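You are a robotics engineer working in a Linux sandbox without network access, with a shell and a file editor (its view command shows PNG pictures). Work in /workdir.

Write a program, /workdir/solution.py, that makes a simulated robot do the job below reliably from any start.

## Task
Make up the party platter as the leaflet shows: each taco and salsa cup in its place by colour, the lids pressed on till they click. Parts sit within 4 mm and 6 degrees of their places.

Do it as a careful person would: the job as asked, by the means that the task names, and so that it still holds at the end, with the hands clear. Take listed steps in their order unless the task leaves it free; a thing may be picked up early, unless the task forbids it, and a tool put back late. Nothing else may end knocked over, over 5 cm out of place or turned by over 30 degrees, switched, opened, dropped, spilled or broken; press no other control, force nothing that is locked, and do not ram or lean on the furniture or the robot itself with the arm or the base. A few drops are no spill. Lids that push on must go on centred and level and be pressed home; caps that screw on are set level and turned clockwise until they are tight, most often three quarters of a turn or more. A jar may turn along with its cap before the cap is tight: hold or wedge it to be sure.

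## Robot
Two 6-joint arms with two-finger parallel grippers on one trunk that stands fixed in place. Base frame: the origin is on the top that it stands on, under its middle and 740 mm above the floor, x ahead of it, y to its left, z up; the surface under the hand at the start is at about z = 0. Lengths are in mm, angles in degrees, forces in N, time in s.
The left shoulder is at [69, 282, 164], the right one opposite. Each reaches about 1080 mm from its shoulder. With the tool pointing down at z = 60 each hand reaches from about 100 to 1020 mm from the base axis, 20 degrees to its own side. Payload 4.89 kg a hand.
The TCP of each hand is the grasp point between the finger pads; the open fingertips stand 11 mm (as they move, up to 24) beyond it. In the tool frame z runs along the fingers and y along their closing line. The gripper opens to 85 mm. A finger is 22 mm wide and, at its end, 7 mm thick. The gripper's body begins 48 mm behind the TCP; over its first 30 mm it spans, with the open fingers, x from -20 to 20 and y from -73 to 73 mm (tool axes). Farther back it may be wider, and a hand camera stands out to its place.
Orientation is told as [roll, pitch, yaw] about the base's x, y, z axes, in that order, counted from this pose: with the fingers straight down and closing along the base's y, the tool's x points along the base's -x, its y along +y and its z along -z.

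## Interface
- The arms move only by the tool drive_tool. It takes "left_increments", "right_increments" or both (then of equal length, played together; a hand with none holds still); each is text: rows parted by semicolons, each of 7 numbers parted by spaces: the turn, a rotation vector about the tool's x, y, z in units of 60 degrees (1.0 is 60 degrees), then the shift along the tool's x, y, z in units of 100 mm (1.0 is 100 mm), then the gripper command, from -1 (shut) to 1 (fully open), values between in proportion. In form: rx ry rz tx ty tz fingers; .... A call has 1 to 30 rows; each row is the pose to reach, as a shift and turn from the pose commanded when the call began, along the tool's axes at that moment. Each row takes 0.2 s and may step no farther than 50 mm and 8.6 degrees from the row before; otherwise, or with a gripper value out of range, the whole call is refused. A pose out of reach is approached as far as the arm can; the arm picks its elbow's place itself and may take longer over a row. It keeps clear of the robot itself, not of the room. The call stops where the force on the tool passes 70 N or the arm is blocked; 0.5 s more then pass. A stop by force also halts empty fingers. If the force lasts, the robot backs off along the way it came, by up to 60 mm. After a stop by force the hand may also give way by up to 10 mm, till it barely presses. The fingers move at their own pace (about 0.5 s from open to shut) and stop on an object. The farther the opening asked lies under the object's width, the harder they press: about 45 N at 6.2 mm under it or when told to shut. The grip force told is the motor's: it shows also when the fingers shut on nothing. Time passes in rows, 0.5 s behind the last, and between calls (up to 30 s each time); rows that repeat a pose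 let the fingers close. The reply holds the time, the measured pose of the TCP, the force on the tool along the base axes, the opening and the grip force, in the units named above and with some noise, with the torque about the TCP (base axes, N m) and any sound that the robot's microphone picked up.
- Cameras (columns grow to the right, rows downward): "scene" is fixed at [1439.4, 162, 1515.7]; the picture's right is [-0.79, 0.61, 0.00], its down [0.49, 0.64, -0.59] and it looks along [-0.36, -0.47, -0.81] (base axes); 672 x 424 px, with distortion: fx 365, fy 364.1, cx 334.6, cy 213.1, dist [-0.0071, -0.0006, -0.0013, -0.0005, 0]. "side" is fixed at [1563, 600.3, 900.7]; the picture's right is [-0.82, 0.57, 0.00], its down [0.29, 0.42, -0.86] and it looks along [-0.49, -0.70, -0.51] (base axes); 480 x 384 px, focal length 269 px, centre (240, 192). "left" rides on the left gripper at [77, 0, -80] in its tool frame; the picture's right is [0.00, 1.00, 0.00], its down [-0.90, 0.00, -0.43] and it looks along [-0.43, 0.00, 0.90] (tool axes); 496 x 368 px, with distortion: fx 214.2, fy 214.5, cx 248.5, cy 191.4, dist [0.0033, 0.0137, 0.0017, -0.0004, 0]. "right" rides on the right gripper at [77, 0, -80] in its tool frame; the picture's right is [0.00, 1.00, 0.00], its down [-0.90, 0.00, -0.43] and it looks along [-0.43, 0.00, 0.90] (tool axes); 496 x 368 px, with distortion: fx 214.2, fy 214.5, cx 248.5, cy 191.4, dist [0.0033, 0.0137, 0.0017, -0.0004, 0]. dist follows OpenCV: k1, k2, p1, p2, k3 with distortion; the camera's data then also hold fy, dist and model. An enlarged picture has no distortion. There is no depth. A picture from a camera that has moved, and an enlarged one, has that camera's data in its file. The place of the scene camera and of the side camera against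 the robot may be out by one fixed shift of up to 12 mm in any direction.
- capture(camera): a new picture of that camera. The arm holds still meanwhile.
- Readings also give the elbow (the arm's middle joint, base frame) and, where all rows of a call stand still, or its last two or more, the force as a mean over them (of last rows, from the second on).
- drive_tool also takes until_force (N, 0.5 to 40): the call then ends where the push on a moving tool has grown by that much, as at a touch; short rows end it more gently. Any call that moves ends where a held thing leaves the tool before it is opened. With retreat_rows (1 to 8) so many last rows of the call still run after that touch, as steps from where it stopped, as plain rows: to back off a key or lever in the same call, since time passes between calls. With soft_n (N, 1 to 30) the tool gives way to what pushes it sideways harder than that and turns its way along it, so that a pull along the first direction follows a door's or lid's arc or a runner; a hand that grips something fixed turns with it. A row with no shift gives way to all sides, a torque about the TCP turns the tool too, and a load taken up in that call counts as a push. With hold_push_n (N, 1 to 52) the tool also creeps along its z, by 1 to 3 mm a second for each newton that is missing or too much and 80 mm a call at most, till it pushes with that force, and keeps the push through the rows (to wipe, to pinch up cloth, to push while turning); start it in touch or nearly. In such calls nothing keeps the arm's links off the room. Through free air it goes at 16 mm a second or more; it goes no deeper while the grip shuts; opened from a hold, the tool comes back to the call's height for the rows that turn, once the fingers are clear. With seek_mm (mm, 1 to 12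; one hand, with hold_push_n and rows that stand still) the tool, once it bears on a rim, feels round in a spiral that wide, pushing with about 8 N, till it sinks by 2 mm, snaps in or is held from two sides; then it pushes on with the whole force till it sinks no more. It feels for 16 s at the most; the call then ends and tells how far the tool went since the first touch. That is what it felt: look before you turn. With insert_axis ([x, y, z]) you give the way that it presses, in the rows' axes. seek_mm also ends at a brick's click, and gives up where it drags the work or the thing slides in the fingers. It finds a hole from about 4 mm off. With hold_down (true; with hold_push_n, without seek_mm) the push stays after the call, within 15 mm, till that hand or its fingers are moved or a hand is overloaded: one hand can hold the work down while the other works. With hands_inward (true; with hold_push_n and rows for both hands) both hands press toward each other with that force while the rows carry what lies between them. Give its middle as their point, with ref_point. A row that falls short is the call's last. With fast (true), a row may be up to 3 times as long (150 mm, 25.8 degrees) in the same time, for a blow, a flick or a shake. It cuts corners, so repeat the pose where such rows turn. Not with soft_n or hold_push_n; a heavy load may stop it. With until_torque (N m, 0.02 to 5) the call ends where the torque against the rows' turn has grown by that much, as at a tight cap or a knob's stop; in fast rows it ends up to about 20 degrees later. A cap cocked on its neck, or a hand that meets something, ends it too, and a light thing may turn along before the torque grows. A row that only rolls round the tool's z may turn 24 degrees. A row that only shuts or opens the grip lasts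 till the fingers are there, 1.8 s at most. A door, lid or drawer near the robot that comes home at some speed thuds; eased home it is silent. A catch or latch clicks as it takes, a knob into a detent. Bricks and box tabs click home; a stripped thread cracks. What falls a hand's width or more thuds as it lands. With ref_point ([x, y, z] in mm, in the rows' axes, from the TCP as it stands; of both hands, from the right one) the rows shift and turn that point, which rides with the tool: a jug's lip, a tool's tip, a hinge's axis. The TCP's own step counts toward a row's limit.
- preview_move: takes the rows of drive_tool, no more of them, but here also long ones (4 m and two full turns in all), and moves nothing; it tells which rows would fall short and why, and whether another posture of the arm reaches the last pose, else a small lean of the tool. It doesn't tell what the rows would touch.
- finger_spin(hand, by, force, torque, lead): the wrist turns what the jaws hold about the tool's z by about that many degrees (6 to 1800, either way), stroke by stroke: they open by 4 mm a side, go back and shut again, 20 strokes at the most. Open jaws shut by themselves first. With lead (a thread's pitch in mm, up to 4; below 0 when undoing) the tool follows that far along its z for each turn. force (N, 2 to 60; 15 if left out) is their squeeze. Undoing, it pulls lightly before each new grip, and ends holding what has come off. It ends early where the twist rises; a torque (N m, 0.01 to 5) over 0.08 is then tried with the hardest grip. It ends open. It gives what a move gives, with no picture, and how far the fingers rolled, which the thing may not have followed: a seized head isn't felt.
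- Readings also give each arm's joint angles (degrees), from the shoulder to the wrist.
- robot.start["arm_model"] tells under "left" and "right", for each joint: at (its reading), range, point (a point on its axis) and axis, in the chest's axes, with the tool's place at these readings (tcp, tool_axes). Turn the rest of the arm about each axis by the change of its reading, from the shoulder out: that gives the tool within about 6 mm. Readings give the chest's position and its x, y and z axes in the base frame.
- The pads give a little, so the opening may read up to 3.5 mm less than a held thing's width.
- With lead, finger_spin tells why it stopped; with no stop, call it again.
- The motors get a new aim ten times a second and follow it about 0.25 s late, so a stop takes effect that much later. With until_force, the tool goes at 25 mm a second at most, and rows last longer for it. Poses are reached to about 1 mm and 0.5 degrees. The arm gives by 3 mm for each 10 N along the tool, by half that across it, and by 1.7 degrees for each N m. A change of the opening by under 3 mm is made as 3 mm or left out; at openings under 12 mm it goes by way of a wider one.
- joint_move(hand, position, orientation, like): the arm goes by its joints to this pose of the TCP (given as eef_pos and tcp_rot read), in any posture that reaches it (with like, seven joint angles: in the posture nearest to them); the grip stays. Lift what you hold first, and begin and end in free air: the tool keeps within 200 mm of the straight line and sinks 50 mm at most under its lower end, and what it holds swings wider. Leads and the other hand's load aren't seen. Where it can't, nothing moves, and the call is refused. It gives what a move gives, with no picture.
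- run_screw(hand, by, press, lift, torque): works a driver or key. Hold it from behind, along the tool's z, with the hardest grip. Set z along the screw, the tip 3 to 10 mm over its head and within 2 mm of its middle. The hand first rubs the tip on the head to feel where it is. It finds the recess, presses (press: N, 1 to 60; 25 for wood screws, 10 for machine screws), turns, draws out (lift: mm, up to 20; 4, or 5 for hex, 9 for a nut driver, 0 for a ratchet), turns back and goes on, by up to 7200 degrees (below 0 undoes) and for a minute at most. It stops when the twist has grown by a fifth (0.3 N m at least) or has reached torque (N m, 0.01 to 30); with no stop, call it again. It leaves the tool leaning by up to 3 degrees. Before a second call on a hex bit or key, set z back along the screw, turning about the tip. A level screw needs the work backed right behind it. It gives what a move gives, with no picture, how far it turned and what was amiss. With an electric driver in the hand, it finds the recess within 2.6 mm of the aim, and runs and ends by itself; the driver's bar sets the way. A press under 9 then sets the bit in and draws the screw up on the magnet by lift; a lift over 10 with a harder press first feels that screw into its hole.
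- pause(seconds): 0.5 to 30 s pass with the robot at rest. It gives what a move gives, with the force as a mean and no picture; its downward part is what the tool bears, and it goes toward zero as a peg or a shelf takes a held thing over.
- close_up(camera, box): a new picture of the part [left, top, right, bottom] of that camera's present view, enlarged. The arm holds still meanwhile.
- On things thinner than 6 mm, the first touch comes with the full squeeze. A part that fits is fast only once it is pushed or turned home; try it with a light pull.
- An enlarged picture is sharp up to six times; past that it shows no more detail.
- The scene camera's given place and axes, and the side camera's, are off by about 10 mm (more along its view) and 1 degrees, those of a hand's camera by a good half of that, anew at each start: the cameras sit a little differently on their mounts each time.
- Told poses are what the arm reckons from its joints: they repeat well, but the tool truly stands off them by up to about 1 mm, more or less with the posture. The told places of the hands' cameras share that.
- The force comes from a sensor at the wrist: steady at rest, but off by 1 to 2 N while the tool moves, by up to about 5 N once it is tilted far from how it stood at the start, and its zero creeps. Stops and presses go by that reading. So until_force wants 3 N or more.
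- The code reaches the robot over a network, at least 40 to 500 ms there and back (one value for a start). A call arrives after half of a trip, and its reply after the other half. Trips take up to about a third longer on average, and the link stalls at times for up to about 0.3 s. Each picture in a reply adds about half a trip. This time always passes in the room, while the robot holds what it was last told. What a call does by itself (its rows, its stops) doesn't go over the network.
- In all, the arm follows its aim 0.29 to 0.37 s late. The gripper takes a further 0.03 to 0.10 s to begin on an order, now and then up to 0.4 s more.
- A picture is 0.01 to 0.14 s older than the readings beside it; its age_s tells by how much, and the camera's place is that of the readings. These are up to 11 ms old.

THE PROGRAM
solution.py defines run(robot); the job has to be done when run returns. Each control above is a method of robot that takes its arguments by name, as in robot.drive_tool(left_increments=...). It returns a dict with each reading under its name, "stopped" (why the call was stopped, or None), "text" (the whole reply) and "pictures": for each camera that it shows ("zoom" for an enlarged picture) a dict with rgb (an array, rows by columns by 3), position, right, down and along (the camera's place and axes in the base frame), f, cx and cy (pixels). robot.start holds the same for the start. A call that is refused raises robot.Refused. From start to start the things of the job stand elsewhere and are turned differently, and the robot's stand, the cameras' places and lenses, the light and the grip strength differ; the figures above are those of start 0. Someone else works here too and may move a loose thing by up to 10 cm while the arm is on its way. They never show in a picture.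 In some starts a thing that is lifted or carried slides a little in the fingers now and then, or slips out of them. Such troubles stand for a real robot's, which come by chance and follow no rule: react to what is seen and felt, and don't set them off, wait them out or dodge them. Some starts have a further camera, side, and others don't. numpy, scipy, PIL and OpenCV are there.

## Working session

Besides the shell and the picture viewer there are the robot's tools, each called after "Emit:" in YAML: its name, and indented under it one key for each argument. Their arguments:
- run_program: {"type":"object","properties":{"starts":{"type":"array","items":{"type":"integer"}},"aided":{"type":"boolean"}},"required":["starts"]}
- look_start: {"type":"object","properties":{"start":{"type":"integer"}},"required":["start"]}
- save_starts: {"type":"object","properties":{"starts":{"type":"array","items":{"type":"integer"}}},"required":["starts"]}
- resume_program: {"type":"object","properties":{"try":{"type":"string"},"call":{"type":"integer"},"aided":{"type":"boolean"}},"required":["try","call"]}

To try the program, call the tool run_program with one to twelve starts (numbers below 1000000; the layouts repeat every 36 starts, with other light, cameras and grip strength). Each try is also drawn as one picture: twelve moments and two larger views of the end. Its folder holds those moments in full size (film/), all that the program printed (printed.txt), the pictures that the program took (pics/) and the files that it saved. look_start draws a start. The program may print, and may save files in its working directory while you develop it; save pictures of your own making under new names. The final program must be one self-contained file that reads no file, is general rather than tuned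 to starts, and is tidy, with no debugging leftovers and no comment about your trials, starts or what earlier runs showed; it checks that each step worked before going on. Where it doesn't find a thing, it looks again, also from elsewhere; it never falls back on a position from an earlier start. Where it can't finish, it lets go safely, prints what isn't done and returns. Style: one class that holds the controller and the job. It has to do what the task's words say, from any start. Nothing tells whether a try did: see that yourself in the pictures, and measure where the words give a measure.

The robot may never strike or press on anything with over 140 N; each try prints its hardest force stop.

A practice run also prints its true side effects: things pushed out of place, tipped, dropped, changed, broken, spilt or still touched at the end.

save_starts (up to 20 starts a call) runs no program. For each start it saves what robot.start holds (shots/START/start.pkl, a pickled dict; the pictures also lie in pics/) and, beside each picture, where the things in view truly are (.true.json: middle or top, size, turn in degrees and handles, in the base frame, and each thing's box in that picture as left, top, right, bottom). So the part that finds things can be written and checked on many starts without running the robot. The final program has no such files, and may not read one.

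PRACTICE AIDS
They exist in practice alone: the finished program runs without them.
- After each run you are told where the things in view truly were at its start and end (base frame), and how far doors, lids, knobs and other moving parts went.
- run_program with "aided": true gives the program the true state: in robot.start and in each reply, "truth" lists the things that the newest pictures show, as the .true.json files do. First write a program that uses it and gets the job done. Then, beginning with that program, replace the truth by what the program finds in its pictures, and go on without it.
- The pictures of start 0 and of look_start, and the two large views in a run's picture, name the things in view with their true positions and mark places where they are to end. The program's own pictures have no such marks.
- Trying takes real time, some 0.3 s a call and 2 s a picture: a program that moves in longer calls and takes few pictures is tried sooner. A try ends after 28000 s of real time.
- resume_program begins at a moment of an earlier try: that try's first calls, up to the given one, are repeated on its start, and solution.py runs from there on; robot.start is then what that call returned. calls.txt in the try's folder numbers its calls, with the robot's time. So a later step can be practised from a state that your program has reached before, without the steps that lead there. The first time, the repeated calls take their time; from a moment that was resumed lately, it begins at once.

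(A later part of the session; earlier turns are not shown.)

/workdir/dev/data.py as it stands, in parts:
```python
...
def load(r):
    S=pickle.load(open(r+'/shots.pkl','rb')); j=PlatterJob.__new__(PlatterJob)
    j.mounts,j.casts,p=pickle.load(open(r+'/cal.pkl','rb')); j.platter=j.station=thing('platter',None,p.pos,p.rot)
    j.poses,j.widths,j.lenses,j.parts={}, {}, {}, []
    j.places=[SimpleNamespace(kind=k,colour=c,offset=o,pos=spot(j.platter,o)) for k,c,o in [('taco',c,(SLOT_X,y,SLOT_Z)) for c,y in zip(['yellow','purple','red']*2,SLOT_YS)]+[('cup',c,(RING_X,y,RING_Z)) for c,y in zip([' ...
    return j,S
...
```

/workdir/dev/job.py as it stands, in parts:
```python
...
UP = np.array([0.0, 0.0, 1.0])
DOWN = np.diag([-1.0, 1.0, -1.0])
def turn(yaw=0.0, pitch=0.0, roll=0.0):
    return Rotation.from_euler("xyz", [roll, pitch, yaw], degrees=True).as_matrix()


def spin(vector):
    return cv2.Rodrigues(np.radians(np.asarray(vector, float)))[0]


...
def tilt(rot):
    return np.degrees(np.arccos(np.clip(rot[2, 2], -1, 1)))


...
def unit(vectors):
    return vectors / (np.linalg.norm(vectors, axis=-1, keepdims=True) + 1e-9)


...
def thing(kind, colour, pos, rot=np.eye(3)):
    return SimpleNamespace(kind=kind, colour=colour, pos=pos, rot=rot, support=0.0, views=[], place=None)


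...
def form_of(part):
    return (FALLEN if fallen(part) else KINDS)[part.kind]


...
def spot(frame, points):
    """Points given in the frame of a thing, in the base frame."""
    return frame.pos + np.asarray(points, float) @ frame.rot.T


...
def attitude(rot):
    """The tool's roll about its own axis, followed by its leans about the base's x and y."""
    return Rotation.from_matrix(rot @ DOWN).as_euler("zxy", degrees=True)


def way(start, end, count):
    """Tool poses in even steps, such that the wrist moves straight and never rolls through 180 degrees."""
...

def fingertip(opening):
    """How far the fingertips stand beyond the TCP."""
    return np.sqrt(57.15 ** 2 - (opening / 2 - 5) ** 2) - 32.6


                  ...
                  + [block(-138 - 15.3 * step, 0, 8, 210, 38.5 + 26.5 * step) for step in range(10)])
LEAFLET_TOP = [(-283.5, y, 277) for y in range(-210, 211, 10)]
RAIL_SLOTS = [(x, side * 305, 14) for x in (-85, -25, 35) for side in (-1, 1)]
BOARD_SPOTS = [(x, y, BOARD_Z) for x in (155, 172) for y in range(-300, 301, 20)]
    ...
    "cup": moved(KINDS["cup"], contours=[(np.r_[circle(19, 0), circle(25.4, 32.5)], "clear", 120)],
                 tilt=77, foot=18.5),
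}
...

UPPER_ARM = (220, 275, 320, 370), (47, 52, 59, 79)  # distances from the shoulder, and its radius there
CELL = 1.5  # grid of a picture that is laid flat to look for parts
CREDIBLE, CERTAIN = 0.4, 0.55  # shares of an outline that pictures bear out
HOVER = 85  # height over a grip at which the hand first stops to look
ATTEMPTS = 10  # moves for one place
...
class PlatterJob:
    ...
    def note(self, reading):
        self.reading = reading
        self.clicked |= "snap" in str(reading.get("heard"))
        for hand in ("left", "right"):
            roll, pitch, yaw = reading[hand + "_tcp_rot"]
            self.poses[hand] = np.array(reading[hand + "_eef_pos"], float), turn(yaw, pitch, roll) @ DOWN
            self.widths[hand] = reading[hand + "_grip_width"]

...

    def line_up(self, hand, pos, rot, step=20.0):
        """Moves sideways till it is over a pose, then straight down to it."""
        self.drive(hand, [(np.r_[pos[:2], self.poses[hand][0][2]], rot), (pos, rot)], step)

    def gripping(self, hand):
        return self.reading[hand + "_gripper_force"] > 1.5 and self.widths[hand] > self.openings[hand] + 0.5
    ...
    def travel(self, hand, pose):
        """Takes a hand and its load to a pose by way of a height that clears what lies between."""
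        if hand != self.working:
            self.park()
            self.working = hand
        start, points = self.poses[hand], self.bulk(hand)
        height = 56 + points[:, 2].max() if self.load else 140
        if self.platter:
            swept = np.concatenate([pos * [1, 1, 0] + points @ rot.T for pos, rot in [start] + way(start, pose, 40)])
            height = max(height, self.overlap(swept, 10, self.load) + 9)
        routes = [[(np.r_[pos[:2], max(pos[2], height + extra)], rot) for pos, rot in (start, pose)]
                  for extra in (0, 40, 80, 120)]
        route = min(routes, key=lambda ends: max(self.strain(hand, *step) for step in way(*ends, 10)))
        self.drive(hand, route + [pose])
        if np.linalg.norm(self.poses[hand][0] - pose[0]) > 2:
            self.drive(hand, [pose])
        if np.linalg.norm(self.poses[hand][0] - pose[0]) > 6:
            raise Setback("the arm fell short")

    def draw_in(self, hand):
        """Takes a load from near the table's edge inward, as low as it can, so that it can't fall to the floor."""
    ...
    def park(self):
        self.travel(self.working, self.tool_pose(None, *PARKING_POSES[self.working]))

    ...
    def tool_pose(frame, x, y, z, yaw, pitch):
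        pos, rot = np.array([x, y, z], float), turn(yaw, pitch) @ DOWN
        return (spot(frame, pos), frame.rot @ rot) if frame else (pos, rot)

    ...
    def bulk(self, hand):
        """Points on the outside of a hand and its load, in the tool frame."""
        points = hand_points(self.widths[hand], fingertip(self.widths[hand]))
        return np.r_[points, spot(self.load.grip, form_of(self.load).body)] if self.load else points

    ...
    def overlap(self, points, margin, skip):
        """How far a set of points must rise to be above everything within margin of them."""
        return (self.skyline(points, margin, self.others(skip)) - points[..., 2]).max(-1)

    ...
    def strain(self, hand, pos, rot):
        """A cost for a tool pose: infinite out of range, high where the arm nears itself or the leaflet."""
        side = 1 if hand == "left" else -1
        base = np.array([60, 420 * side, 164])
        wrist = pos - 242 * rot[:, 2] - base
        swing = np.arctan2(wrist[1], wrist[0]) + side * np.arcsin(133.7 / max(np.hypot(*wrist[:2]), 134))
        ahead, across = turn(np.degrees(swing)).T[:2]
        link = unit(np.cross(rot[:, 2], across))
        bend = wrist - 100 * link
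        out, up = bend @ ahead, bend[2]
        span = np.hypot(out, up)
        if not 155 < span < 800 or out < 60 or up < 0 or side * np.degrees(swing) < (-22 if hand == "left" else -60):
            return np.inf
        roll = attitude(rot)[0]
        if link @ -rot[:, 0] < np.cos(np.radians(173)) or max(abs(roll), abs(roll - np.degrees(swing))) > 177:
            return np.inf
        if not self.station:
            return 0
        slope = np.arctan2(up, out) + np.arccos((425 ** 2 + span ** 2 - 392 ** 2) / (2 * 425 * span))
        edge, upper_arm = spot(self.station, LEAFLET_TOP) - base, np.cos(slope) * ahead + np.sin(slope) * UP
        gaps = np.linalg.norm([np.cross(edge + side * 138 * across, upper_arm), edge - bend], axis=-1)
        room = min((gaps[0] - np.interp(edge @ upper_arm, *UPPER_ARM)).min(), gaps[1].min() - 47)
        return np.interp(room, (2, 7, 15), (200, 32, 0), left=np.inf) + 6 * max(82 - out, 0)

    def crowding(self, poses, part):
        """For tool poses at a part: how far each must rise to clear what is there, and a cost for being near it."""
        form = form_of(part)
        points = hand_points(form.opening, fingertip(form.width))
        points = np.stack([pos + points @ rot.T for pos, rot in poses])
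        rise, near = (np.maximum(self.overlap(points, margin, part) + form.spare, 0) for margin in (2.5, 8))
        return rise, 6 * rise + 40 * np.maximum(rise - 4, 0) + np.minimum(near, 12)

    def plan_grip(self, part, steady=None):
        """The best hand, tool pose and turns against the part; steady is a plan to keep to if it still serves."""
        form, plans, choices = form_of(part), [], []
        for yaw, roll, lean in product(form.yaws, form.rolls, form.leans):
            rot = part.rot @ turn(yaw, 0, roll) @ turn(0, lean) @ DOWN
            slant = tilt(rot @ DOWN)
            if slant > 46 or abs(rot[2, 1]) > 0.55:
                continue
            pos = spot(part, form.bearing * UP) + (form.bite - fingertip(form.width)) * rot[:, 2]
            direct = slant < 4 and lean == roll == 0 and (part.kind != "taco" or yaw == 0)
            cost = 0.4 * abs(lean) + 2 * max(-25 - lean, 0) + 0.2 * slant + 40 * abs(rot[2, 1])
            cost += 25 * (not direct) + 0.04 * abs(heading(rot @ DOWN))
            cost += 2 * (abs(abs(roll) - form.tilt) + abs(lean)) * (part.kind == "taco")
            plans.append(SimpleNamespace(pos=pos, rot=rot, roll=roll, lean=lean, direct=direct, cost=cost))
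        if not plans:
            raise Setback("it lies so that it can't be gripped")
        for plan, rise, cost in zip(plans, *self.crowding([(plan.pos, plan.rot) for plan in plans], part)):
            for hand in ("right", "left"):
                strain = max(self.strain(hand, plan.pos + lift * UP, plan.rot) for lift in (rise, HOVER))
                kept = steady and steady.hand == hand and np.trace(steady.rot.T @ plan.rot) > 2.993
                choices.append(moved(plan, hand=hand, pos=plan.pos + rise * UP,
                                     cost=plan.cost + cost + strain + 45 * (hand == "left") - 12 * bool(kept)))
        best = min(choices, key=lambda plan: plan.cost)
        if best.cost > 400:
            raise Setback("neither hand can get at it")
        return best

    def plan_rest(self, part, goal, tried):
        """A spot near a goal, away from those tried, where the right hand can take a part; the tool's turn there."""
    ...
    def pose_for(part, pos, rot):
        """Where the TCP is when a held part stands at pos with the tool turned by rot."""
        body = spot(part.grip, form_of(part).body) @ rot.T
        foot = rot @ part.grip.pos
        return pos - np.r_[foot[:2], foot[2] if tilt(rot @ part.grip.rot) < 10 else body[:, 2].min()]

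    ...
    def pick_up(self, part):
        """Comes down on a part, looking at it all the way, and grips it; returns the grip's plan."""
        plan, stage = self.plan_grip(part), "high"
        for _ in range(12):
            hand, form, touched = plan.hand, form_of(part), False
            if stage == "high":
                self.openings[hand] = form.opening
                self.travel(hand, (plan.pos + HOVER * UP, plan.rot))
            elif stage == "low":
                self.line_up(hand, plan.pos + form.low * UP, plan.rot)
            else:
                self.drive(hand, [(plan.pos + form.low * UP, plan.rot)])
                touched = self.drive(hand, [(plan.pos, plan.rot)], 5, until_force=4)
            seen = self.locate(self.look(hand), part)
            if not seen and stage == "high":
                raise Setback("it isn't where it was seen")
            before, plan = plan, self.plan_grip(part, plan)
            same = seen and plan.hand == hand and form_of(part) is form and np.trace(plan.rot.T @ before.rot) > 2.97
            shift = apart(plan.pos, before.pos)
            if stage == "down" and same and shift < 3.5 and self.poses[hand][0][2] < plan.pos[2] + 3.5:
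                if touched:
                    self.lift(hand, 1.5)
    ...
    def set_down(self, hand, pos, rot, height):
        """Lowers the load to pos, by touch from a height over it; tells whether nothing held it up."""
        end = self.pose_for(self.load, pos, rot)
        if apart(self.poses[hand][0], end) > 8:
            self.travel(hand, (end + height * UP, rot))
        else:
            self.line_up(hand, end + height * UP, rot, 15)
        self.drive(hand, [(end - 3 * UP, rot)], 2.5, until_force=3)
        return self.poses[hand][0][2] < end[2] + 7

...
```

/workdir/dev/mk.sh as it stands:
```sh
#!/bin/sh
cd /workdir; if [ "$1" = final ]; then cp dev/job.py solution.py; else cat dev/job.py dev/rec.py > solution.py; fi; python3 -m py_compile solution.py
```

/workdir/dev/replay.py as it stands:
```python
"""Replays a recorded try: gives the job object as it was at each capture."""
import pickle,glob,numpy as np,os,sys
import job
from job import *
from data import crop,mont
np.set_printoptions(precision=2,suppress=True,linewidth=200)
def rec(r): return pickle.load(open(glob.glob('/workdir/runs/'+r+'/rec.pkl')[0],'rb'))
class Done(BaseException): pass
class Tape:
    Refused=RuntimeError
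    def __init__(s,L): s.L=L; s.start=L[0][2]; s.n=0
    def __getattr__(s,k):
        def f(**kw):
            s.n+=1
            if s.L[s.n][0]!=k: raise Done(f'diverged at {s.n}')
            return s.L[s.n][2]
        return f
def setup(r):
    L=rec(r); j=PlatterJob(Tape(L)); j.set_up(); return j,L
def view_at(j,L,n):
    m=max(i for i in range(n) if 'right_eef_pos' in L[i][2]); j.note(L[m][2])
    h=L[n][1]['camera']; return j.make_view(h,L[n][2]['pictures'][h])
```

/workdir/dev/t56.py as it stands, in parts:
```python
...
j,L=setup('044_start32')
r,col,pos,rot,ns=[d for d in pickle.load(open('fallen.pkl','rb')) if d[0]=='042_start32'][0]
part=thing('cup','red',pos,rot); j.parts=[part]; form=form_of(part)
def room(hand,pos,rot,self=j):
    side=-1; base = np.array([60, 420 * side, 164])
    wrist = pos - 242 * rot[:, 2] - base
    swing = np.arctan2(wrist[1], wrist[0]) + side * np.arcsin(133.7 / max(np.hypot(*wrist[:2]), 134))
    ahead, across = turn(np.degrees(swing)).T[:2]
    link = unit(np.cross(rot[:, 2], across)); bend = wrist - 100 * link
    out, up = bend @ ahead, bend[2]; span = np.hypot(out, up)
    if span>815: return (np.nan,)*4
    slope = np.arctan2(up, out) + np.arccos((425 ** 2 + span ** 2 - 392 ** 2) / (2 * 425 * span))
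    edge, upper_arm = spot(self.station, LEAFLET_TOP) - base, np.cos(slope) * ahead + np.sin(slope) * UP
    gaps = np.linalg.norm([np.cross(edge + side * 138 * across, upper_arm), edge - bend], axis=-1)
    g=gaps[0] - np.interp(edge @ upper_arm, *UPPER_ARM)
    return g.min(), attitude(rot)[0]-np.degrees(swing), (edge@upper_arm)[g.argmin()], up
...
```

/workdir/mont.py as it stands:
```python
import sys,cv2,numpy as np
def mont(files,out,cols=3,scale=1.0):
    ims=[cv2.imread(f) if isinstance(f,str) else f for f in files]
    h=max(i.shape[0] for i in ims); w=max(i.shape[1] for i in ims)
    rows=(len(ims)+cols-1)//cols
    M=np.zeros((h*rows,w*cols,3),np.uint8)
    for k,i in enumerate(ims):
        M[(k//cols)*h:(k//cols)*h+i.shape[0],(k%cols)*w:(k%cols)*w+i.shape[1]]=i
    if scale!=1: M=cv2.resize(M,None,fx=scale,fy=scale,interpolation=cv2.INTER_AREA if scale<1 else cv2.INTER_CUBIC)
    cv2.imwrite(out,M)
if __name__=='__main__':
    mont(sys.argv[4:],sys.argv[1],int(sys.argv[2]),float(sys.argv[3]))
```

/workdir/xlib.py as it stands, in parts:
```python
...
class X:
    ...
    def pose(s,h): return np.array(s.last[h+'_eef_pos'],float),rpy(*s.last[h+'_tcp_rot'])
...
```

View /workdir/v.png

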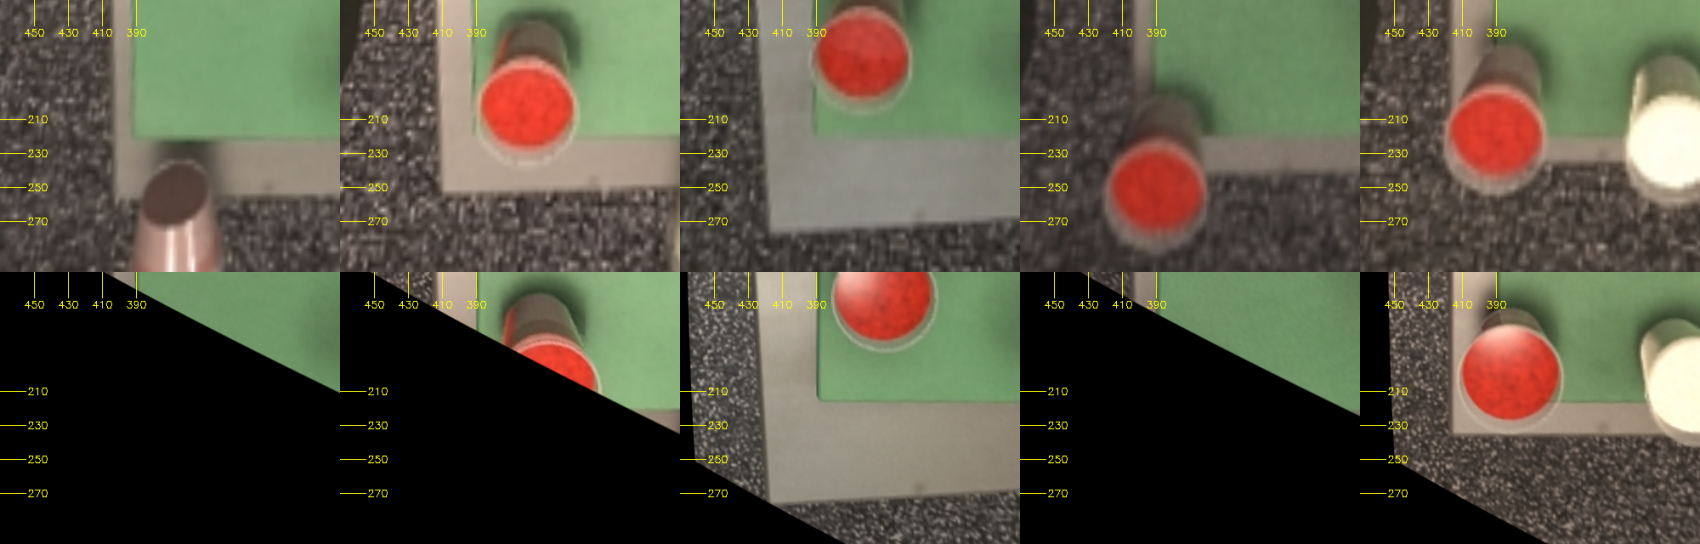

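```bash
cd /workdir/dev && cat > t58.py <<'E'
from t56 import *
def table(part,form,bearings=(31,22),bite=9):
  for bearing in bearings:
    print('bearing',bearing,'bite',bite,'opening',form.opening)
    for yaw in (90,97.5,105,112.5,120):
        row=[]
        for lean in (30,37,45,52,60,75,90,105,120):
            R=part.rot@turn(yaw)@turn(0,lean)@DOWN; sl=tilt(R@DOWN)
            P=spot(part,bearing*UP)+(bite-fingertip(form.width))*R[:,2]
            a,b=room('right',P,R),room('right',P+85*UP,R); c=room('right',P-60*R[:,2],R)
            row.append('L%d s%d %.0f/%.0f c%.0f'%(lean,sl,a[0],b[0],j.crowding([(P,R)],part)[0][0]))
        print(yaw,' | '.join(row))
table(part,form)
form.opening=62
table(part,form,(25,),6)
E
python3 t58.py | tail -n +2
```

```text
90 L30 s47 23/23 c0 | L37 s40 4/-2 c0 | L45 s32 -11/-18 c0 | L52 s25 -19/-23 c0 | L60 s17 -22/-20 c0 | L75 s2 -15/-6 c0 | L90 s12 -9/4 c0 | L105 s27 -8/6 c0 | L120 s42 -9/1 c0
97.5 L30 s47 26/29 c0 | L37 s41 8/3 c0 | L45 s33 -6/-12 c0 | L52 s26 -14/-18 c0 | L60 s18 -17/-18 c0 | L75 s8 -14/-8 c0 | L90 s14 -8/1 c0 | L105 s28 -6/3 c0 | L120 s43 -4/0 c0
105 L30 s48 31/nan c0 | L37 s42 14/9 c0 | L45 s35 0/-6 c0 | L52 s28 -8/-13 c0 | L60 s22 -12/-15 c0 | L75 s15 -11/-8 c0 | L90 s19 -7/-1 c0 | L105 s31 -4/1 c0 | L120 s44 1/0 c0
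112.5 L30 s50 38/nan c5 | L37 s44 20/16 c4 | L45 s37 7/1 c4 | L52 s32 -1/-7 c3 | L60 s27 -5/-10 c2 | L75 s22 -7/-7 c0 | L90 s25 -4/-2 c2 | L105 s35 0/1 c4 | L120 s47 7/2 c5
120 L30 s52 47/nan c8 | L37 s47 27/24 c8 | L45 s41 14/8 c8 | L52 s37 7/0 c7 | L60 s33 1/-4 c6 | L75 s29 -1/-4 c4 | L90 s32 1/-1 c6 | L105 s40 5/2 c8 | L120 s51 12/4 c8
bearing 22 bite 9 opening 66
90 L30 s47 17/13 c0 | L37 s40 0/-6 c0 | L45 s32 -14/-20 c0 | L52 s25 -20/-23 c0 | L60 s17 -22/-18 c0 | L75 s2 -14/-4 c0 | L90 s12 -8/5 c0 | L105 s27 -7/7 c0 | L120 s42 -8/1 c0
97.5 L30 s47 21/18 c0 | L37 s41 5/-2 c0 | L45 s33 -8/-14 c0 | L52 s26 -15/-19 c0 | L60 s18 -17/-17 c0 | L75 s8 -13/-6 c0 | L90 s14 -7/2 c0 | L105 s28 -6/4 c0 | L120 s43 -3/1 c0
105 L30 s48 25/24 c2 | L37 s42 10/4 c2 | L45 s35 -2/-8 c2 | L52 s28 -9/-14 c1 | L60 s22 -12/-14 c0 | L75 s15 -10/-7 c0 | L90 s19 -6/-0 c0 | L105 s31 -3/2 c1 | L120 s44 2/1 c2
112.5 L30 s50 31/32 c7 | L37 s44 16/11 c6 | L45 s37 4/-2 c6 | L52 s32 -2/-8 c5 | L60 s27 -6/-10 c4 | L75 s22 -6/-7 c2 | L90 s25 -3/-1 c4 | L105 s35 1/2 c6 | L120 s47 7/2 c6
120 L30 s52 38/nan c10 | L37 s47 23/18 c10 | L45 s41 11/5 c10 | L52 s37 5/-1 c9 | L60 s33 1/-5 c8 | L75 s29 -1/-4 c6 | L90 s32 1/-0 c8 | L105 s40 5/2 c10 | L120 s51 13/5 c10
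bearing 25 bite 6 opening 62
90 L30 s47 20/18 c0 | L37 s40 2/-4 c0 | L45 s32 -13/-19 c0 | L52 s25 -20/-23 c0 | L60 s17 -22/-19 c0 | L75 s2 -14/-4 c0 | L90 s12 -8/5 c0 | L105 s27 -7/7 c0 | L120 s42 -8/2 c0
97.5 L30 s47 24/24 c0 | L37 s41 6/1 c0 | L45 s33 -7/-13 c0 | L52 s26 -15/-19 c0 | L60 s18 -17/-17 c0 | L75 s8 -13/-6 c0 | L90 s14 -7/2 c0 | L105 s28 -6/5 c0 | L120 s43 -3/1 c0
105 L30 s48 29/31 c0 | L37 s42 12/7 c0 | L45 s35 -1/-7 c0 | L52 s28 -8/-13 c0 | L60 s22 -12/-14 c0 | L75 s15 -10/-7 c0 | L90 s19 -6/-0 c0 | L105 s31 -3/2 c0 | L120 s44 2/1 c0
112.5 L30 s50 35/nan c3 | L37 s44 18/14 c3 | L45 s37 5/-0 c2 | L52 s32 -2/-7 c1 | L60 s27 -6/-10 c0 | L75 s22 -6/-7 c0 | L90 s25 -3/-1 c0 | L105 s35 1/2 c2 | L120 s47 7/2 c3
120 L30 s52 43/nan c7 | L37 s47 25/22 c6 | L45 s41 13/7 c6 | L52 s37 6/-0 c5 | L60 s33 1/-4 c4 | L75 s29 -1/-4 c2 | L90 s32 1/-0 c4 | L105 s40 5/2 c6 | L120 s51 13/5 c7
```

```bash
cd /workdir/dev && sed -i 's/^def room(hand,pos,rot,self=j):/LEAFLET_TOP=LEAFLET_TOP+[(-283.5+15.3*k\/2,s*210,277-26.5*k\/2) for k in range(1,12) for s in (-1,1)]\ndef room(hand,pos,rot,self=j):/' t56.py && python3 t58.py | head -7; python3 t57.py; cat > t59.py <<'E'
from t56 import *
# every commanded end pose of this run near the cup, with the room there
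for n in range(130,300):
    if L[n][0]=='drive_tool' and 'right_increments' in L[n][1]:
        m=max(i for i in range(n) if 'right_eef_pos' in L[i][2]); j.note(L[m][2]); base,axes=j.poses['right']
        rs=[]
        for row in L[n][1]['right_increments'].split(';'):
            v=np.array(row.split(),float); rs.append(room('right',base+axes@v[3:6]*100,axes@spin(v[:3]*60))[0])
        if np.nanmin(rs)<8: print(n,'min %.0f end %.0f'%(np.nanmin(rs),rs[-1]),L[n][2]['right_tcp_rot'],[k for k in L[n][2] if 'leant' in k],end=' ;; ')
E
python3 t59.py; cat room2.py | head -30
```

```text
bearing 31 bite 9 opening 66
90 L30 s47 -21/-21 c0 | L37 s40 -22/-21 c0 | L45 s32 -22/-23 c0 | L52 s25 -22/-23 c0 | L60 s17 -22/-20 c0 | L75 s2 -15/-6 c0 | L90 s12 -9/4 c0 | L105 s27 -8/6 c0 | L120 s42 -9/1 c0
97.5 L30 s47 -17/-18 c0 | L37 s41 -18/-19 c0 | L45 s33 -18/-19 c0 | L52 s26 -18/-18 c0 | L60 s18 -17/-18 c0 | L75 s8 -14/-8 c0 | L90 s14 -8/1 c0 | L105 s28 -6/3 c0 | L120 s43 -4/0 c0
105 L30 s48 -15/nan c0 | L37 s42 -15/-16 c0 | L45 s35 -14/-15 c0 | L52 s28 -13/-15 c0 | L60 s22 -13/-15 c0 | L75 s15 -11/-8 c0 | L90 s19 -7/-1 c0 | L105 s31 -4/1 c0 | L120 s44 1/0 c0
112.5 L30 s50 -12/nan c5 | L37 s44 -12/-12 c4 | L45 s37 -10/-12 c4 | L52 s32 -10/-11 c3 | L60 s27 -9/-10 c2 | L75 s22 -7/-7 c0 | L90 s25 -4/-2 c2 | L105 s35 0/1 c4 | L120 s47 6/2 c5
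120 L30 s52 -9/nan c8 | L37 s47 -8/-9 c8 | L45 s41 -7/-8 c8 | L52 s37 -6/-7 c7 | L60 s33 -4/-6 c6 | L75 s29 -2/-4 c4 | L90 s32 1/-1 c6 | L105 s40 5/2 c8 | L120 s51 10/4 c8
bearing 22 bite 9 opening 66
room along 136: 118 113 109 104 98 93 87 81 75 68 62 55 48 41 33 26 18 11 3 -4 -11 -17 -21 -23 -21 -17 -15 -11 -8 -8
136 min -23 end -8 [-33.0, -25.9, -153.6] ['the right upper arm leant on something, up to 9 N'] ;; 138 min -6 end -6 [-32.8, -26.3, -156.9] [] ;; 140 min -13 end -13 [-20.9, -33.0, -163.1] [] ;; 142 min -13 end -7 [-34.3, -28.8, -153.5] [] ;; 144 min -8 end -8 [-32.9, -26.0, -151.3] [] ;; 146 min -8 end -8 [-33.5, -28.7, -152.2] [] ;; 147 min -8 end -7 [-34.1, -28.9, -151.9] [] ;; 149 min -6 end -5 [-33.9, -28.8, -152.0] [] ;; 151 min -14 end 16 [0.7, 1.5, -7.0] [] ;; 154 min -14 end -7 [-32.8, -25.9, -154.3] [] ;; 155 min -7 end -7 [-32.9, -25.9, -154.7] [] ;; 157 min -6 end -6 [-32.9, -25.9, -156.9] [] ;; 159 min -5 end -4 [-32.7, -25.8, -157.0] [] ;; 161 min -7 end -7 [-33.1, -27.9, -156.4] [] ;; 163 min -8 end -8 [-32.8, -26.2, -151.4] [] ;; 165 min -7 end -6 [-35.0, -29.0, -154.7] [] ;; 166 min -6 end -5 [-35.0, -29.0, -154.6] [] ;; 168 min -6 end -6 [-35.0, -29.4, -154.2] [] ;; 170 min -7 end -7 [-32.4, -30.6, -156.1] [] ;; 172 min -19 end -19 [-18.0, -39.7, -155.9] [] ;; 174 min -18 end nan [-17.4, -39.7, -156.2] [] ;; 176 min -21 end -2 [2.6, 7.8, 15.8] [] ;; 177 min -1 end 9 [0.0, 0.0, 58.7] [] ;; 198 min -17 end -8 [-32.8, -25.9, -153.8] [] ;; 200 min -8 end -8 [-32.9, -25.8, -152.2] [] ;; 202 min -8 end -8 [-30.9, -31.0, -156.7] [] ;; 203 min -8 end -7 [-31.0, -30.9, -157.1] [] ;; 205 min -6 end -6 [-31.3, -31.0, -157.0] [] ;; 207 min -15 end -5 [5.0, 9.1, 5.4] [] ;; 208 min -4 end 9 [-0.1, -0.1, 59.0] [] ;; 212 min -14 end -7 [-32.9, -26.0, -153.5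] [] ;; 214 min -8 end -8 [-32.9, -25.9, -152.1] [] ;; 216 min -7 end -6 [-34.9, -28.9, -154.6] [] ;; 217 min -6 end -5 [-34.7, -29.4, -154.7] [] ;; 219 min -6 end -6 [-34.7, -28.8, -154.7] [] ;; 221 min -7 end -6 [-35.0, -29.5, -154.0] [] ;; 223 min -19 end -19 [-18.5, -39.1, -155.6] [] ;; 225 min -17 end nan [-18.3, -38.8, -155.6] [] ;; 229 min -26 end 93 [0.1, 0.0, 0.3] [] ;; 246 min -15 end -14 [-33.4, -2.5, -125.7] [] ;; 247 min -12 end -7 [-33.0, -25.9, -154.6] [] ;; 249 min -7 end -6 [-33.1, -25.9, -155.5] [] ;; 251 min -9 end -9 [-32.7, -26.2, -149.8] [] ;; 252 min -9 end -9 [-33.0, -25.8, -149.8] [] ;; 254 min -9 end -5 [-32.5, -25.9, -160.7] [] ;; 256 min -7 end -6 [-33.5, -29.1, -155.8] [] ;; 258 min -18 end -18 [-18.9, -38.9, -156.0] [] ;; 260 min -17 end nan [-18.7, -38.7, -156.1] [] ;; 262 min -14 end -7 [-35.1, -29.5, -152.9] [] ;; 263 min -7 end -7 [-34.7, -28.8, -153.6] [] ;; 265 min -8 end -8 [-32.9, -26.3, -151.3] [] ;; 267 min -7 end -6 [-34.9, -28.4, -155.1] [] ;; 268 min -6 end -5 [-34.9, -28.4, -155.1] [] ;; 270 min -6 end -6 [-32.1, -29.9, -160.6] [] ;; 272 min -7 end -7 [-32.7, -26.0, -155.6] [] ;; 274 min -7 end -7 [-34.4, -28.7, -152.7] [] ;; 275 min -7 end -7 [-34.3, -29.2, -152.7] [] ;; 277 min -6 end -5 [-34.2, -29.2, -152.8] [] ;; 279 min -13 end -13 [-32.8, -25.9, -140.1] [] ;; 281 min -12 end -11 [-32.7, -25.8, -140.2] [] ;; 283 min -11 end -8 [-33.1, -26.3, -151.4] [] ;; 285 min -8 end -8 [-32.7, -26.1, -151.5] [] ;; 287 min -13 end -12 [-19.8, -33.8, -165.0] [] ;; 289 min -13 end -8 [-31.6, -31.2, -155.9] [] ;; 291 min -8 end -8 [-32.7, -26.0, -151.3] [] ;; 293 min -7 end -6 [-34.1, -28.9, -155.3] [] ;; 294 min -6 end -6 [-34.1, -28.9, -155.3] [] ;; 296 min -6 end -6 [-34.7, -29.0, -155.0] [] ;; 297 min -8 end -8 [-34.4, -29.0, -155.1]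 [] ;; 298 min -17 end 47 [-0.2, 45.0, -136.7] [] ;; from replay import *
def room(st,hand,pos,rot):
    side = 1 if hand == "left" else -1
    base = np.array([60, 420 * side, 164]); wrist = pos - 242 * rot[:, 2] - base
    swing = np.arctan2(wrist[1], wrist[0]) + side * np.arcsin(133.7 / max(np.hypot(*wrist[:2]), 134))
    ahead, across = turn(np.degrees(swing)).T[:2]; link = unit(np.cross(rot[:, 2], across))
    out, up = (wrist - 100 * link) @ ahead, (wrist - 100 * link)[2]; span = np.hypot(out, up)
    slope = np.arctan2(up, out) + np.arccos(np.clip((425 ** 2 + span ** 2 - 392 ** 2) / (2 * 425 * span),-1,1))
    edge = spot(st, LEAFLET_TOP) - (base - side * 138 * across); u=np.cos(slope) * ahead + np.sin(slope) * UP
    d=np.linalg.norm(np.cross(edge, u), axis=1)
    return (d-np.interp(edge@u,(280,370),(0,29))).min(), d.min(), np.degrees(swing)
for f in sorted(glob.glob('/workdir/runs/'+sys.argv[1]+'/rec.pkl')):
    L=pickle.load(open(f,'rb')); t=[t for t in L[0][2]['truth'] if t['name']=='party platter'][0]
    st=thing('p',None,np.r_[t['centre'][:2],0],turn(t['yaw']-90)); P={}; out=[]
    for n,(k,kw,o) in enumerate(L):
        if k=='drive_tool':
            h='left' if 'left_increments' in kw else 'right'; pos,rot=P[h]
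            rows=np.array([[float(x) for x in row.split()] for row in kw[h+'_increments'].split(';')])
            R=np.array([room(st,h,pos+rot@w[3:6]*100,rot@spin(w[:3]*60)) for w in rows]); i=R[:,0].argmin()
            out.append((round(R[i,0]),round(R[i,1]),round(R[i,2]),n))
        if 'right_eef_pos' in o:
            for h in('left','right'): P[h]=np.array(o[h+'_eef_pos']),turn(*o[h+'_tcp_rot'][::-1])@DOWN
    ch=[o for o in out if o[0]!=o[1]]
    print(f.split('/')[-2],'min',min(out),'min near elbow',min(ch) if ch else None)/workdir/dev/t59.py:9: RuntimeWarning: All-NaN axis encountered
  if np.nanmin(rs)<8: print(n,'min %.0f end %.0f'%(np.nanmin(rs),rs[-1]),L[n][2]['right_tcp_rot'],[k for k in L[n][2] if 'leant' in k],end=' ;; ')
```

```bash
cd /workdir/dev && python3 - <<'E'
from replay import *
for r in ('044_start32','044_start118','043_start62','043_start65'):
    L=rec(r); last=None
    for n,(k,kw,o) in enumerate(L):
        for t in o.get('truth') or []:
            if 'leaflet' in t['name']:
                cur=(t['centre'],t['yaw'],t.get('tilt'))
                if cur!=last: print(r,n,cur,t['size'] if last is None else '',t['foot_top_z'] if last is None else ''); last=cur
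E
cd .. ; ls runs | grep -E "^03[34]"; cat runs/034*/printed.txt | head -40; python3 mont.py v.png 2 1.5 runs/040_start32/pics/047_right.png runs/040_start32/pics/050_right.png
```

```text
044_start32 2 ([262.0, -75.0, 145.0], 89.0, 0) [420.0, 193.0, 265.0] [12.0, 277.0]
044_start32 185 ([268.0, -54.0, 145.0], 88.0, 0)  
044_start32 235 ([259.0, -49.0, 145.0], 86.0, 0)  
044_start118 2 ([268.0, -61.0, 145.0], 88.0, 0) [420.0, 193.0, 265.0] [12.0, 277.0]
043_start62 0 ([267.0, -67.0, 145.0], 89.0, 0) [420.0, 193.0, 265.0] [12.0, 277.0]
043_start62 116 ([268.0, -36.0, 145.0], 87.0, 0)  
043_start65 2 ([273.0, -70.0, 145.0], 90.0, 0) [420.0, 193.0, 265.0] [12.0, 277.0]
033_start22
034_start25
-14 732 [-14.2, 36.7] [-14.1, 37.7] [314.0, -476.0, 500.0] ['the right upper arm leant on something, up to 8 N']
-8 744 [-8.0, 38.4] [-8.1, 39.5] [328.0, -451.0, 491.9] ['the right upper arm leant on something, up to 14 N']
0 762 [-0.1, 41.0] [0.0, 42.0] [344.0, -412.9, 480.0] ['the right upper arm leant on something, up to 15 N']
10 786 [9.9, 44.5] [10.0, 45.6] [358.0, -359.9, 461.0] ['the right upper arm leant on something, up to 7 N']
20 816 [19.9, 49.8] [20.0, 50.7] [366.0, -300.9, 432.9] ['the right upper arm leant on something, up to 5 N']
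30 846 [30.0, 55.0] [29.9, 56.7] [364.0, -236.9, 397.0] ['the right upper arm leant on something, up to 36 N']
40 864 [40.0, 59.2] [40.0, 60.9] [340.0, -176.0, 370.1] ['the right upper arm leant on something, up to 20 N']
50 870 [49.9, 61.3] [50.1, 62.7] [297.1, -125.9, 359.0] ['the right upper arm leant on something, up to 26 N']
```

View /workdir/v.png

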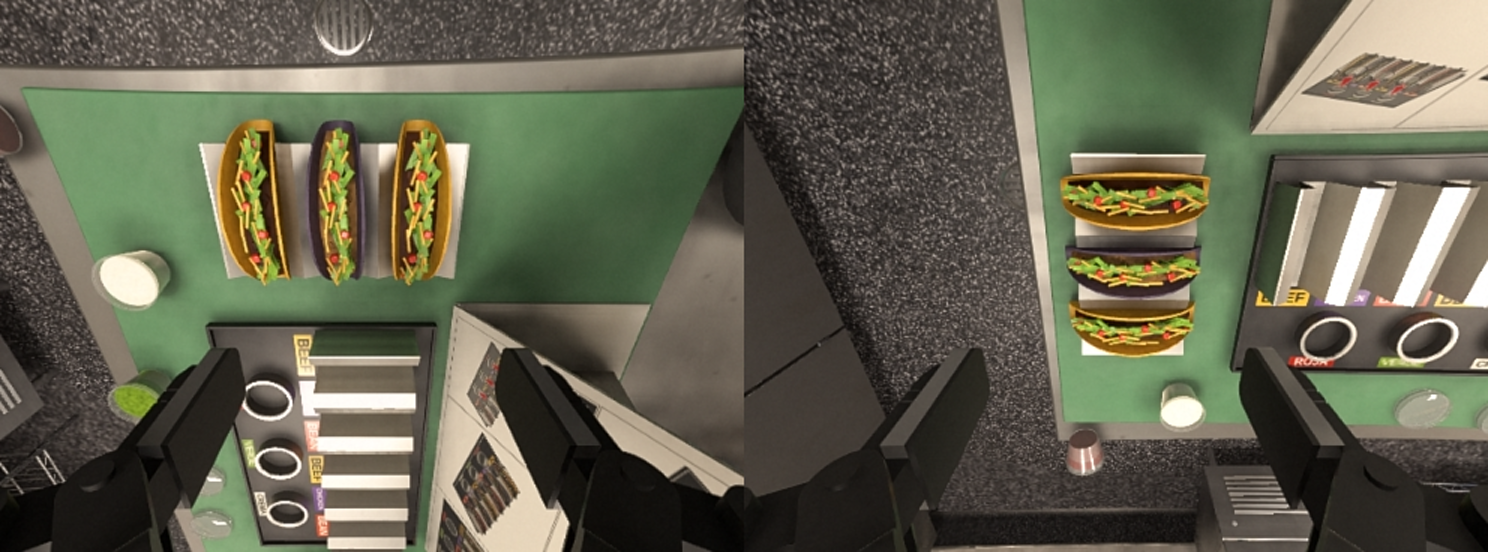

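```bash
cd /workdir/dev && cp job.py job_v10.py && cat > ed6.py <<'E'
s=open('job_v10.py').read()
def rep(a,b):
    global s
    assert s.count(a)==1,(s.count(a),a); s=s.replace(a,b)
rep('''LEAFLET_TOP = [(-283.5, y, 277) for y in range(-210, 211, 10)]
''','''LEAFLET_EDGE = ([(-283.5, y, 277) for y in range(-210, 211, 10)]
                + [(-283.5 + 0.577 * drop, side * 210, 277 - drop) for side in (-1, 1) for drop in range(10, 150, 10)])
''')
rep('spot(self.station, LEAFLET_TOP)','spot(self.station, LEAFLET_EDGE)')
rep('''        return np.interp(room, (2, 7, 15), (200, 32, 0), left=np.inf) + 6 * max(82 - out, 0)''',
    '''        return np.interp(room, (-50, 2, 7, 15), (5400, 200, 32, 0)) + 6 * max(82 - out, 0)''')
rep('''        base = np.array([60, 420 * side, 164])
''','''        base = SHOULDERS[hand]
''')
rep('''UPPER_ARM = (''','''SHOULDERS = {"left": np.array([60, 420, 164]), "right": np.array([60, -420, 164])}
UPPER_ARM = (''')
rep('''                 tilt=77, foot=18.5),''','''                 tilt=77, foot=18.5, opening=63, spare=-1, bite=6.5, yaws=np.arange(0, 360, 7.5)),''')
rep('abs(rot[2, 1]) > 0.55','abs(rot[2, 1]) > 0.62')
a=s.index('        """Takes a hand and its load to a pose by way'); b=s.index('        if np.linalg.norm(self.poses[hand][0] - pose[0]) > 2:')
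s=s[:a]+'''        """Takes a hand and its load to a pose by the plainest route that leaves the arm room."""
        if hand != self.working:
            self.park()
            self.working = hand
        choices = []
        for detour, route in self.routes(hand, self.poses[hand], pose):
            choices.append((detour + max(self.strain(hand, *step) for step in ways(route, 10)), route))
            if choices[0][0] < 10:
                break
        self.drive(hand, min(choices, key=lambda choice: choice[0])[1] + [pose])
'''+s[b:]
rep('''def fingertip(opening):''','''def ways(stops, count):
    return stops[:1] + [step for start, end in zip(stops, stops[1:]) for step in way(start, end, count)]


def fingertip(opening):''')
rep('''    def crowding(self, poses, part):''','''    def routes(self, hand, start, end):
        """Ways between two poses that clear what lies between, straight or bent towards the shoulder, with a cost."""
        points = self.bulk(hand)
        inner = [(pos + 130 * unit((SHOULDERS[hand] - pos) * [1, 1, 0]), rot) for pos, rot in (start, end)]
        for bends in ([], inner[:1], inner[1:], inner):
            stops, height = [start, *bends, end], 56 + points[:, 2].max() if self.load else 140
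            if self.platter:
                swept = np.concatenate([pos * [1, 1, 0] + points @ rot.T for pos, rot in ways(stops, 40)])
                height = max(height, self.overlap(swept, 10, self.load) + 9)
            for extra in (0, 40, 80, 120):
                yield (0.25 * extra + 12 * len(bends),
                       [(np.r_[pos[:2], max(pos[2], height + extra)], rot) for pos, rot in stops])

    def crowding(self, poses, part):''')
rep('''                strain = max(self.strain(hand, plan.pos + lift * UP, plan.rot) for lift in (rise, HOVER))
''','''                strain = max(self.strain(hand, *drawn_back(plan, by)) for by in (rise, HOVER))
''')
rep('''def fingertip(opening):''','''def drawn_back(tool, by):
    """The pose of a tool that is drawn back along its fingers."""
    return tool.pos - by * tool.rot[:, 2], tool.rot


def fingertip(opening):''')
rep('''                self.travel(hand, (plan.pos + HOVER * UP, plan.rot))
            elif stage == "low":
                self.line_up(hand, plan.pos + form.low * UP, plan.rot)
            else:
                self.drive(hand, [(plan.pos + form.low * UP, plan.rot)])
                touched = self.drive(hand, [(plan.pos, plan.rot)], 5, until_force=4)
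''','''                self.travel(hand, drawn_back(plan, HOVER))
            elif stage == "low":
                self.drive(hand, [drawn_back(plan, HOVER), drawn_back(plan, form.low)])
            else:
                self.drive(hand, [drawn_back(plan, form.low)])
                touched = self.drive(hand, [(plan.pos, plan.rot)], 5, until_force=4)
''')
rep('''    def line_up(self, hand, pos, rot, step=20.0):
        """Moves sideways till it is over a pose, then straight down to it."""
        self.drive(hand, [(np.r_[pos[:2], self.poses[hand][0][2]], rot), (pos, rot)], step)

''','')
rep('''            self.line_up(hand, end + height * UP, rot, 15)
''','''            self.drive(hand, [(np.r_[end[:2], self.poses[hand][0][2]], rot), (end + height * UP, rot)], 15)
''')
rep("HOVER = 85  # height over a grip","HOVER = 85  # distance from a grip")
open('job.py','w').write(s)
E
python3 ed6.py && python3 unused.py && sed -i 's/^LEAFLET_TOP=.*/LEAFLET_TOP=LEAFLET_EDGE/' t56.py && cat > t60.py <<'E'
from t56 import *
import time
class Sim(PlatterJob):
    def drive(s,hand,stops,step=20,**kw):
        rows=[s.poses[hand]]
        for st in stops: rows+=way(rows[-1],st,10)
        rs=[room(hand,*r,s)[0] for r in rows]
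        print('   drive',[list(np.round(p).astype(int).tolist()) for p,_ in stops],'min room %.1f'%np.nanmin(rs),'strain %.0f'%max(s.strain(hand,*r) for r in rows)); s.poses[hand]=stops[-1]
rng=np.random.default_rng(0)
for r,col,pos,rot,ns in pickle.load(open('fallen.pkl','rb')):
    if r not in('042_start32','017_start10'): continue
    j,L=setup(r); j.__class__=Sim; j.working='right'
    for k in range(5):
        part=thing('cup',col,pos+rng.normal(0,1.5,3)*(k>0),spin(rng.normal(0,4,3)*(k>0))@rot); j.parts=[part]; form=form_of(part); j.load=None
        t0=time.time(); p=j.plan_grip(part)
        nominal=spot(part,form.bearing*UP)+(form.bite-fingertip(form.width))*p.rot[:,2]
        print(r,'lean',p.lean,'roll %.0f'%np.degrees(np.arcsin(p.rot[2,1])),'att',attitude(p.rot).round(),'cost %.0f'%p.cost,'rise %.1f'%(p.pos-nominal)[2],'room %.1f/%.1f'%(room('right',p.pos,p.rot,j)[0],room('right',*drawn_back(p,85),j)[0]),'%.2fs'%(time.time()-t0))
        if k: continue
        j.poses['right']=j.tool_pose(j.platter,25,100,160,0,0); j.widths['right']=63
        j.travel('right',drawn_back(p,85)); j.drive('right',[(p.pos,p.rot)]); j.widths['right']=52
        held=p.rot.T@part.rot; b=(spot(part,31*UP)-p.pos)@p.rot*[1,0,1]; part.grip=SimpleNamespace(pos=b-31*held[:,2],rot=held); part.plan=p; j.load=part
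        j.draw_in('right'); P,R=j.plan_rest(part,j.places[6].pos,[]); j.travel('right',(j.pose_for(part,P,R)+60*UP,R)); print('   rest att',attitude(R).round())
E
python3 t60.py
```

```text
unused global run
unused function __init__
attributes never read ['top', 'floor']
long []
042_start32 lean 90 roll -37 att [-175.   39.   -9.] cost 223 rise 4.4 room 5.2/10.2 0.08s
   drive [[516, 20, 160], [600, -492, 140], [729, -509, 140], [729, -509, 106]] min room 8.3 strain 27
   drive [[739, -456, 40]] min room 5.2 strain 92
   drive [[739, -456, 56], [659, -456, 56]] min room 4.7 strain 110
   drive [[659, -456, 220], [641, -186, 220], [641, -186, 118]] min room 4.8 strain 105
   rest att [ 87. -58.   2.]
042_start32 lean 90 roll -31 att [-173.   34.  -11.] cost 289 rise 2.0 room 2.4/6.2 0.10s
042_start32 lean 90 roll -33 att [-175.   36.  -12.] cost 240 rise 3.9 room 4.2/8.2 0.08s
042_start32 lean 90 roll -34 att [-175.   37.  -12.] cost 223 rise 2.2 room 4.5/9.0 0.09s
042_start32 lean 90 roll -33 att [-173.   35.  -10.] cost 264 rise 3.0 room 3.3/7.4 0.08s
017_start10 lean 90 roll 15 att [173. -16.  -9.] cost 120 rise 0.0 room 6.8/33.3 0.08s
   drive [[523, 30, 160], [728, -305, 140], [728, -305, 118]] min room 33.3 strain 0
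   drive [[742, -328, 37]] min room 6.8 strain 38
   drive [[742, -328, 56], [682, -328, 56]] min room 6.8 strain 38
   drive [[682, -328, 96], [646, -178, 115], [646, -178, 115]] min room 30.9 strain 0
   rest att [ 86. -58.   3.]
017_start10 lean -90 roll -8 att [ -2.  -9. -16.] cost 217 rise 0.0 room 10.7/39.7 0.09s
017_start10 lean -90 roll -17 att [  2. -17.  -6.] cost 368 rise 0.0 room 3.1/27.0 0.07s
017_start10 lean 90 roll 20 att [177. -21. -11.] cost 122 rise 0.0 room 6.9/34.6 0.08s
017_start10 lean 90 roll 4 att [170.  -7. -15.] cost 94 rise 0.0 room 9.9/37.5 0.09s
```

```bash
cd /workdir && sed -i 's/best.cost > 400/best.cost > 500/' dev/job.py && cp dev/job.py dev/job_v11.py && cat dev/ends.py && sh dev/mk.sh
```

```text
import pickle, glob, sys, numpy as np
for f in sorted(glob.glob('/workdir/runs/'+sys.argv[1]+'/rec.pkl')):
    L=pickle.load(open(f,'rb')); last={}; P=None
    for k,kw,o in L:
        for t in o.get('truth') or []:
            if t['name']=='party platter': P=t
        if not o.get('truth') or not P: continue
        a=np.radians(P['yaw']-90); R=np.array([[np.cos(a),-np.sin(a)],[np.sin(a),np.cos(a)]])
        for t in o['truth']:
            l=(np.array(t['centre'][:2])-P['centre'][:2])@R
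            if t['name'].endswith('taco') and abs(l[0]+43)<20 and abs(l[1])<170 and t['centre'][2]<53:
                y=round((l[1]+150)/60)*60-150; last['t',y]=(l[0]+43,l[1]-y,abs((t['yaw']-P['yaw']+90)%180-90),t.get('tilt',0))
            if 'salsa' in t['name'] and abs(l[0]-64)<20 and abs(l[1])<120 and t['centre'][2]<38:
                y=round(l[1]/100)*100; last['c',y]=(l[0]-64,l[1]-y,0,t.get('tilt',0))
    T=np.array([v for k,v in last.items() if k[0]=='t']); C=np.array([v for k,v in last.items() if k[0]=='c'])
    print(f.split('/')[-2],len(T),len(C),'taco max %.1f mean dx %.1f yaw %.0f tilt %.0f | cup max %.1f'%(np.hypot(T[:,0],T[:,1]).max(),T[:,0].mean(),T[:,2].max(),T[:,3].max(),np.hypot(C[:,0],C[:,1]).max()))
```

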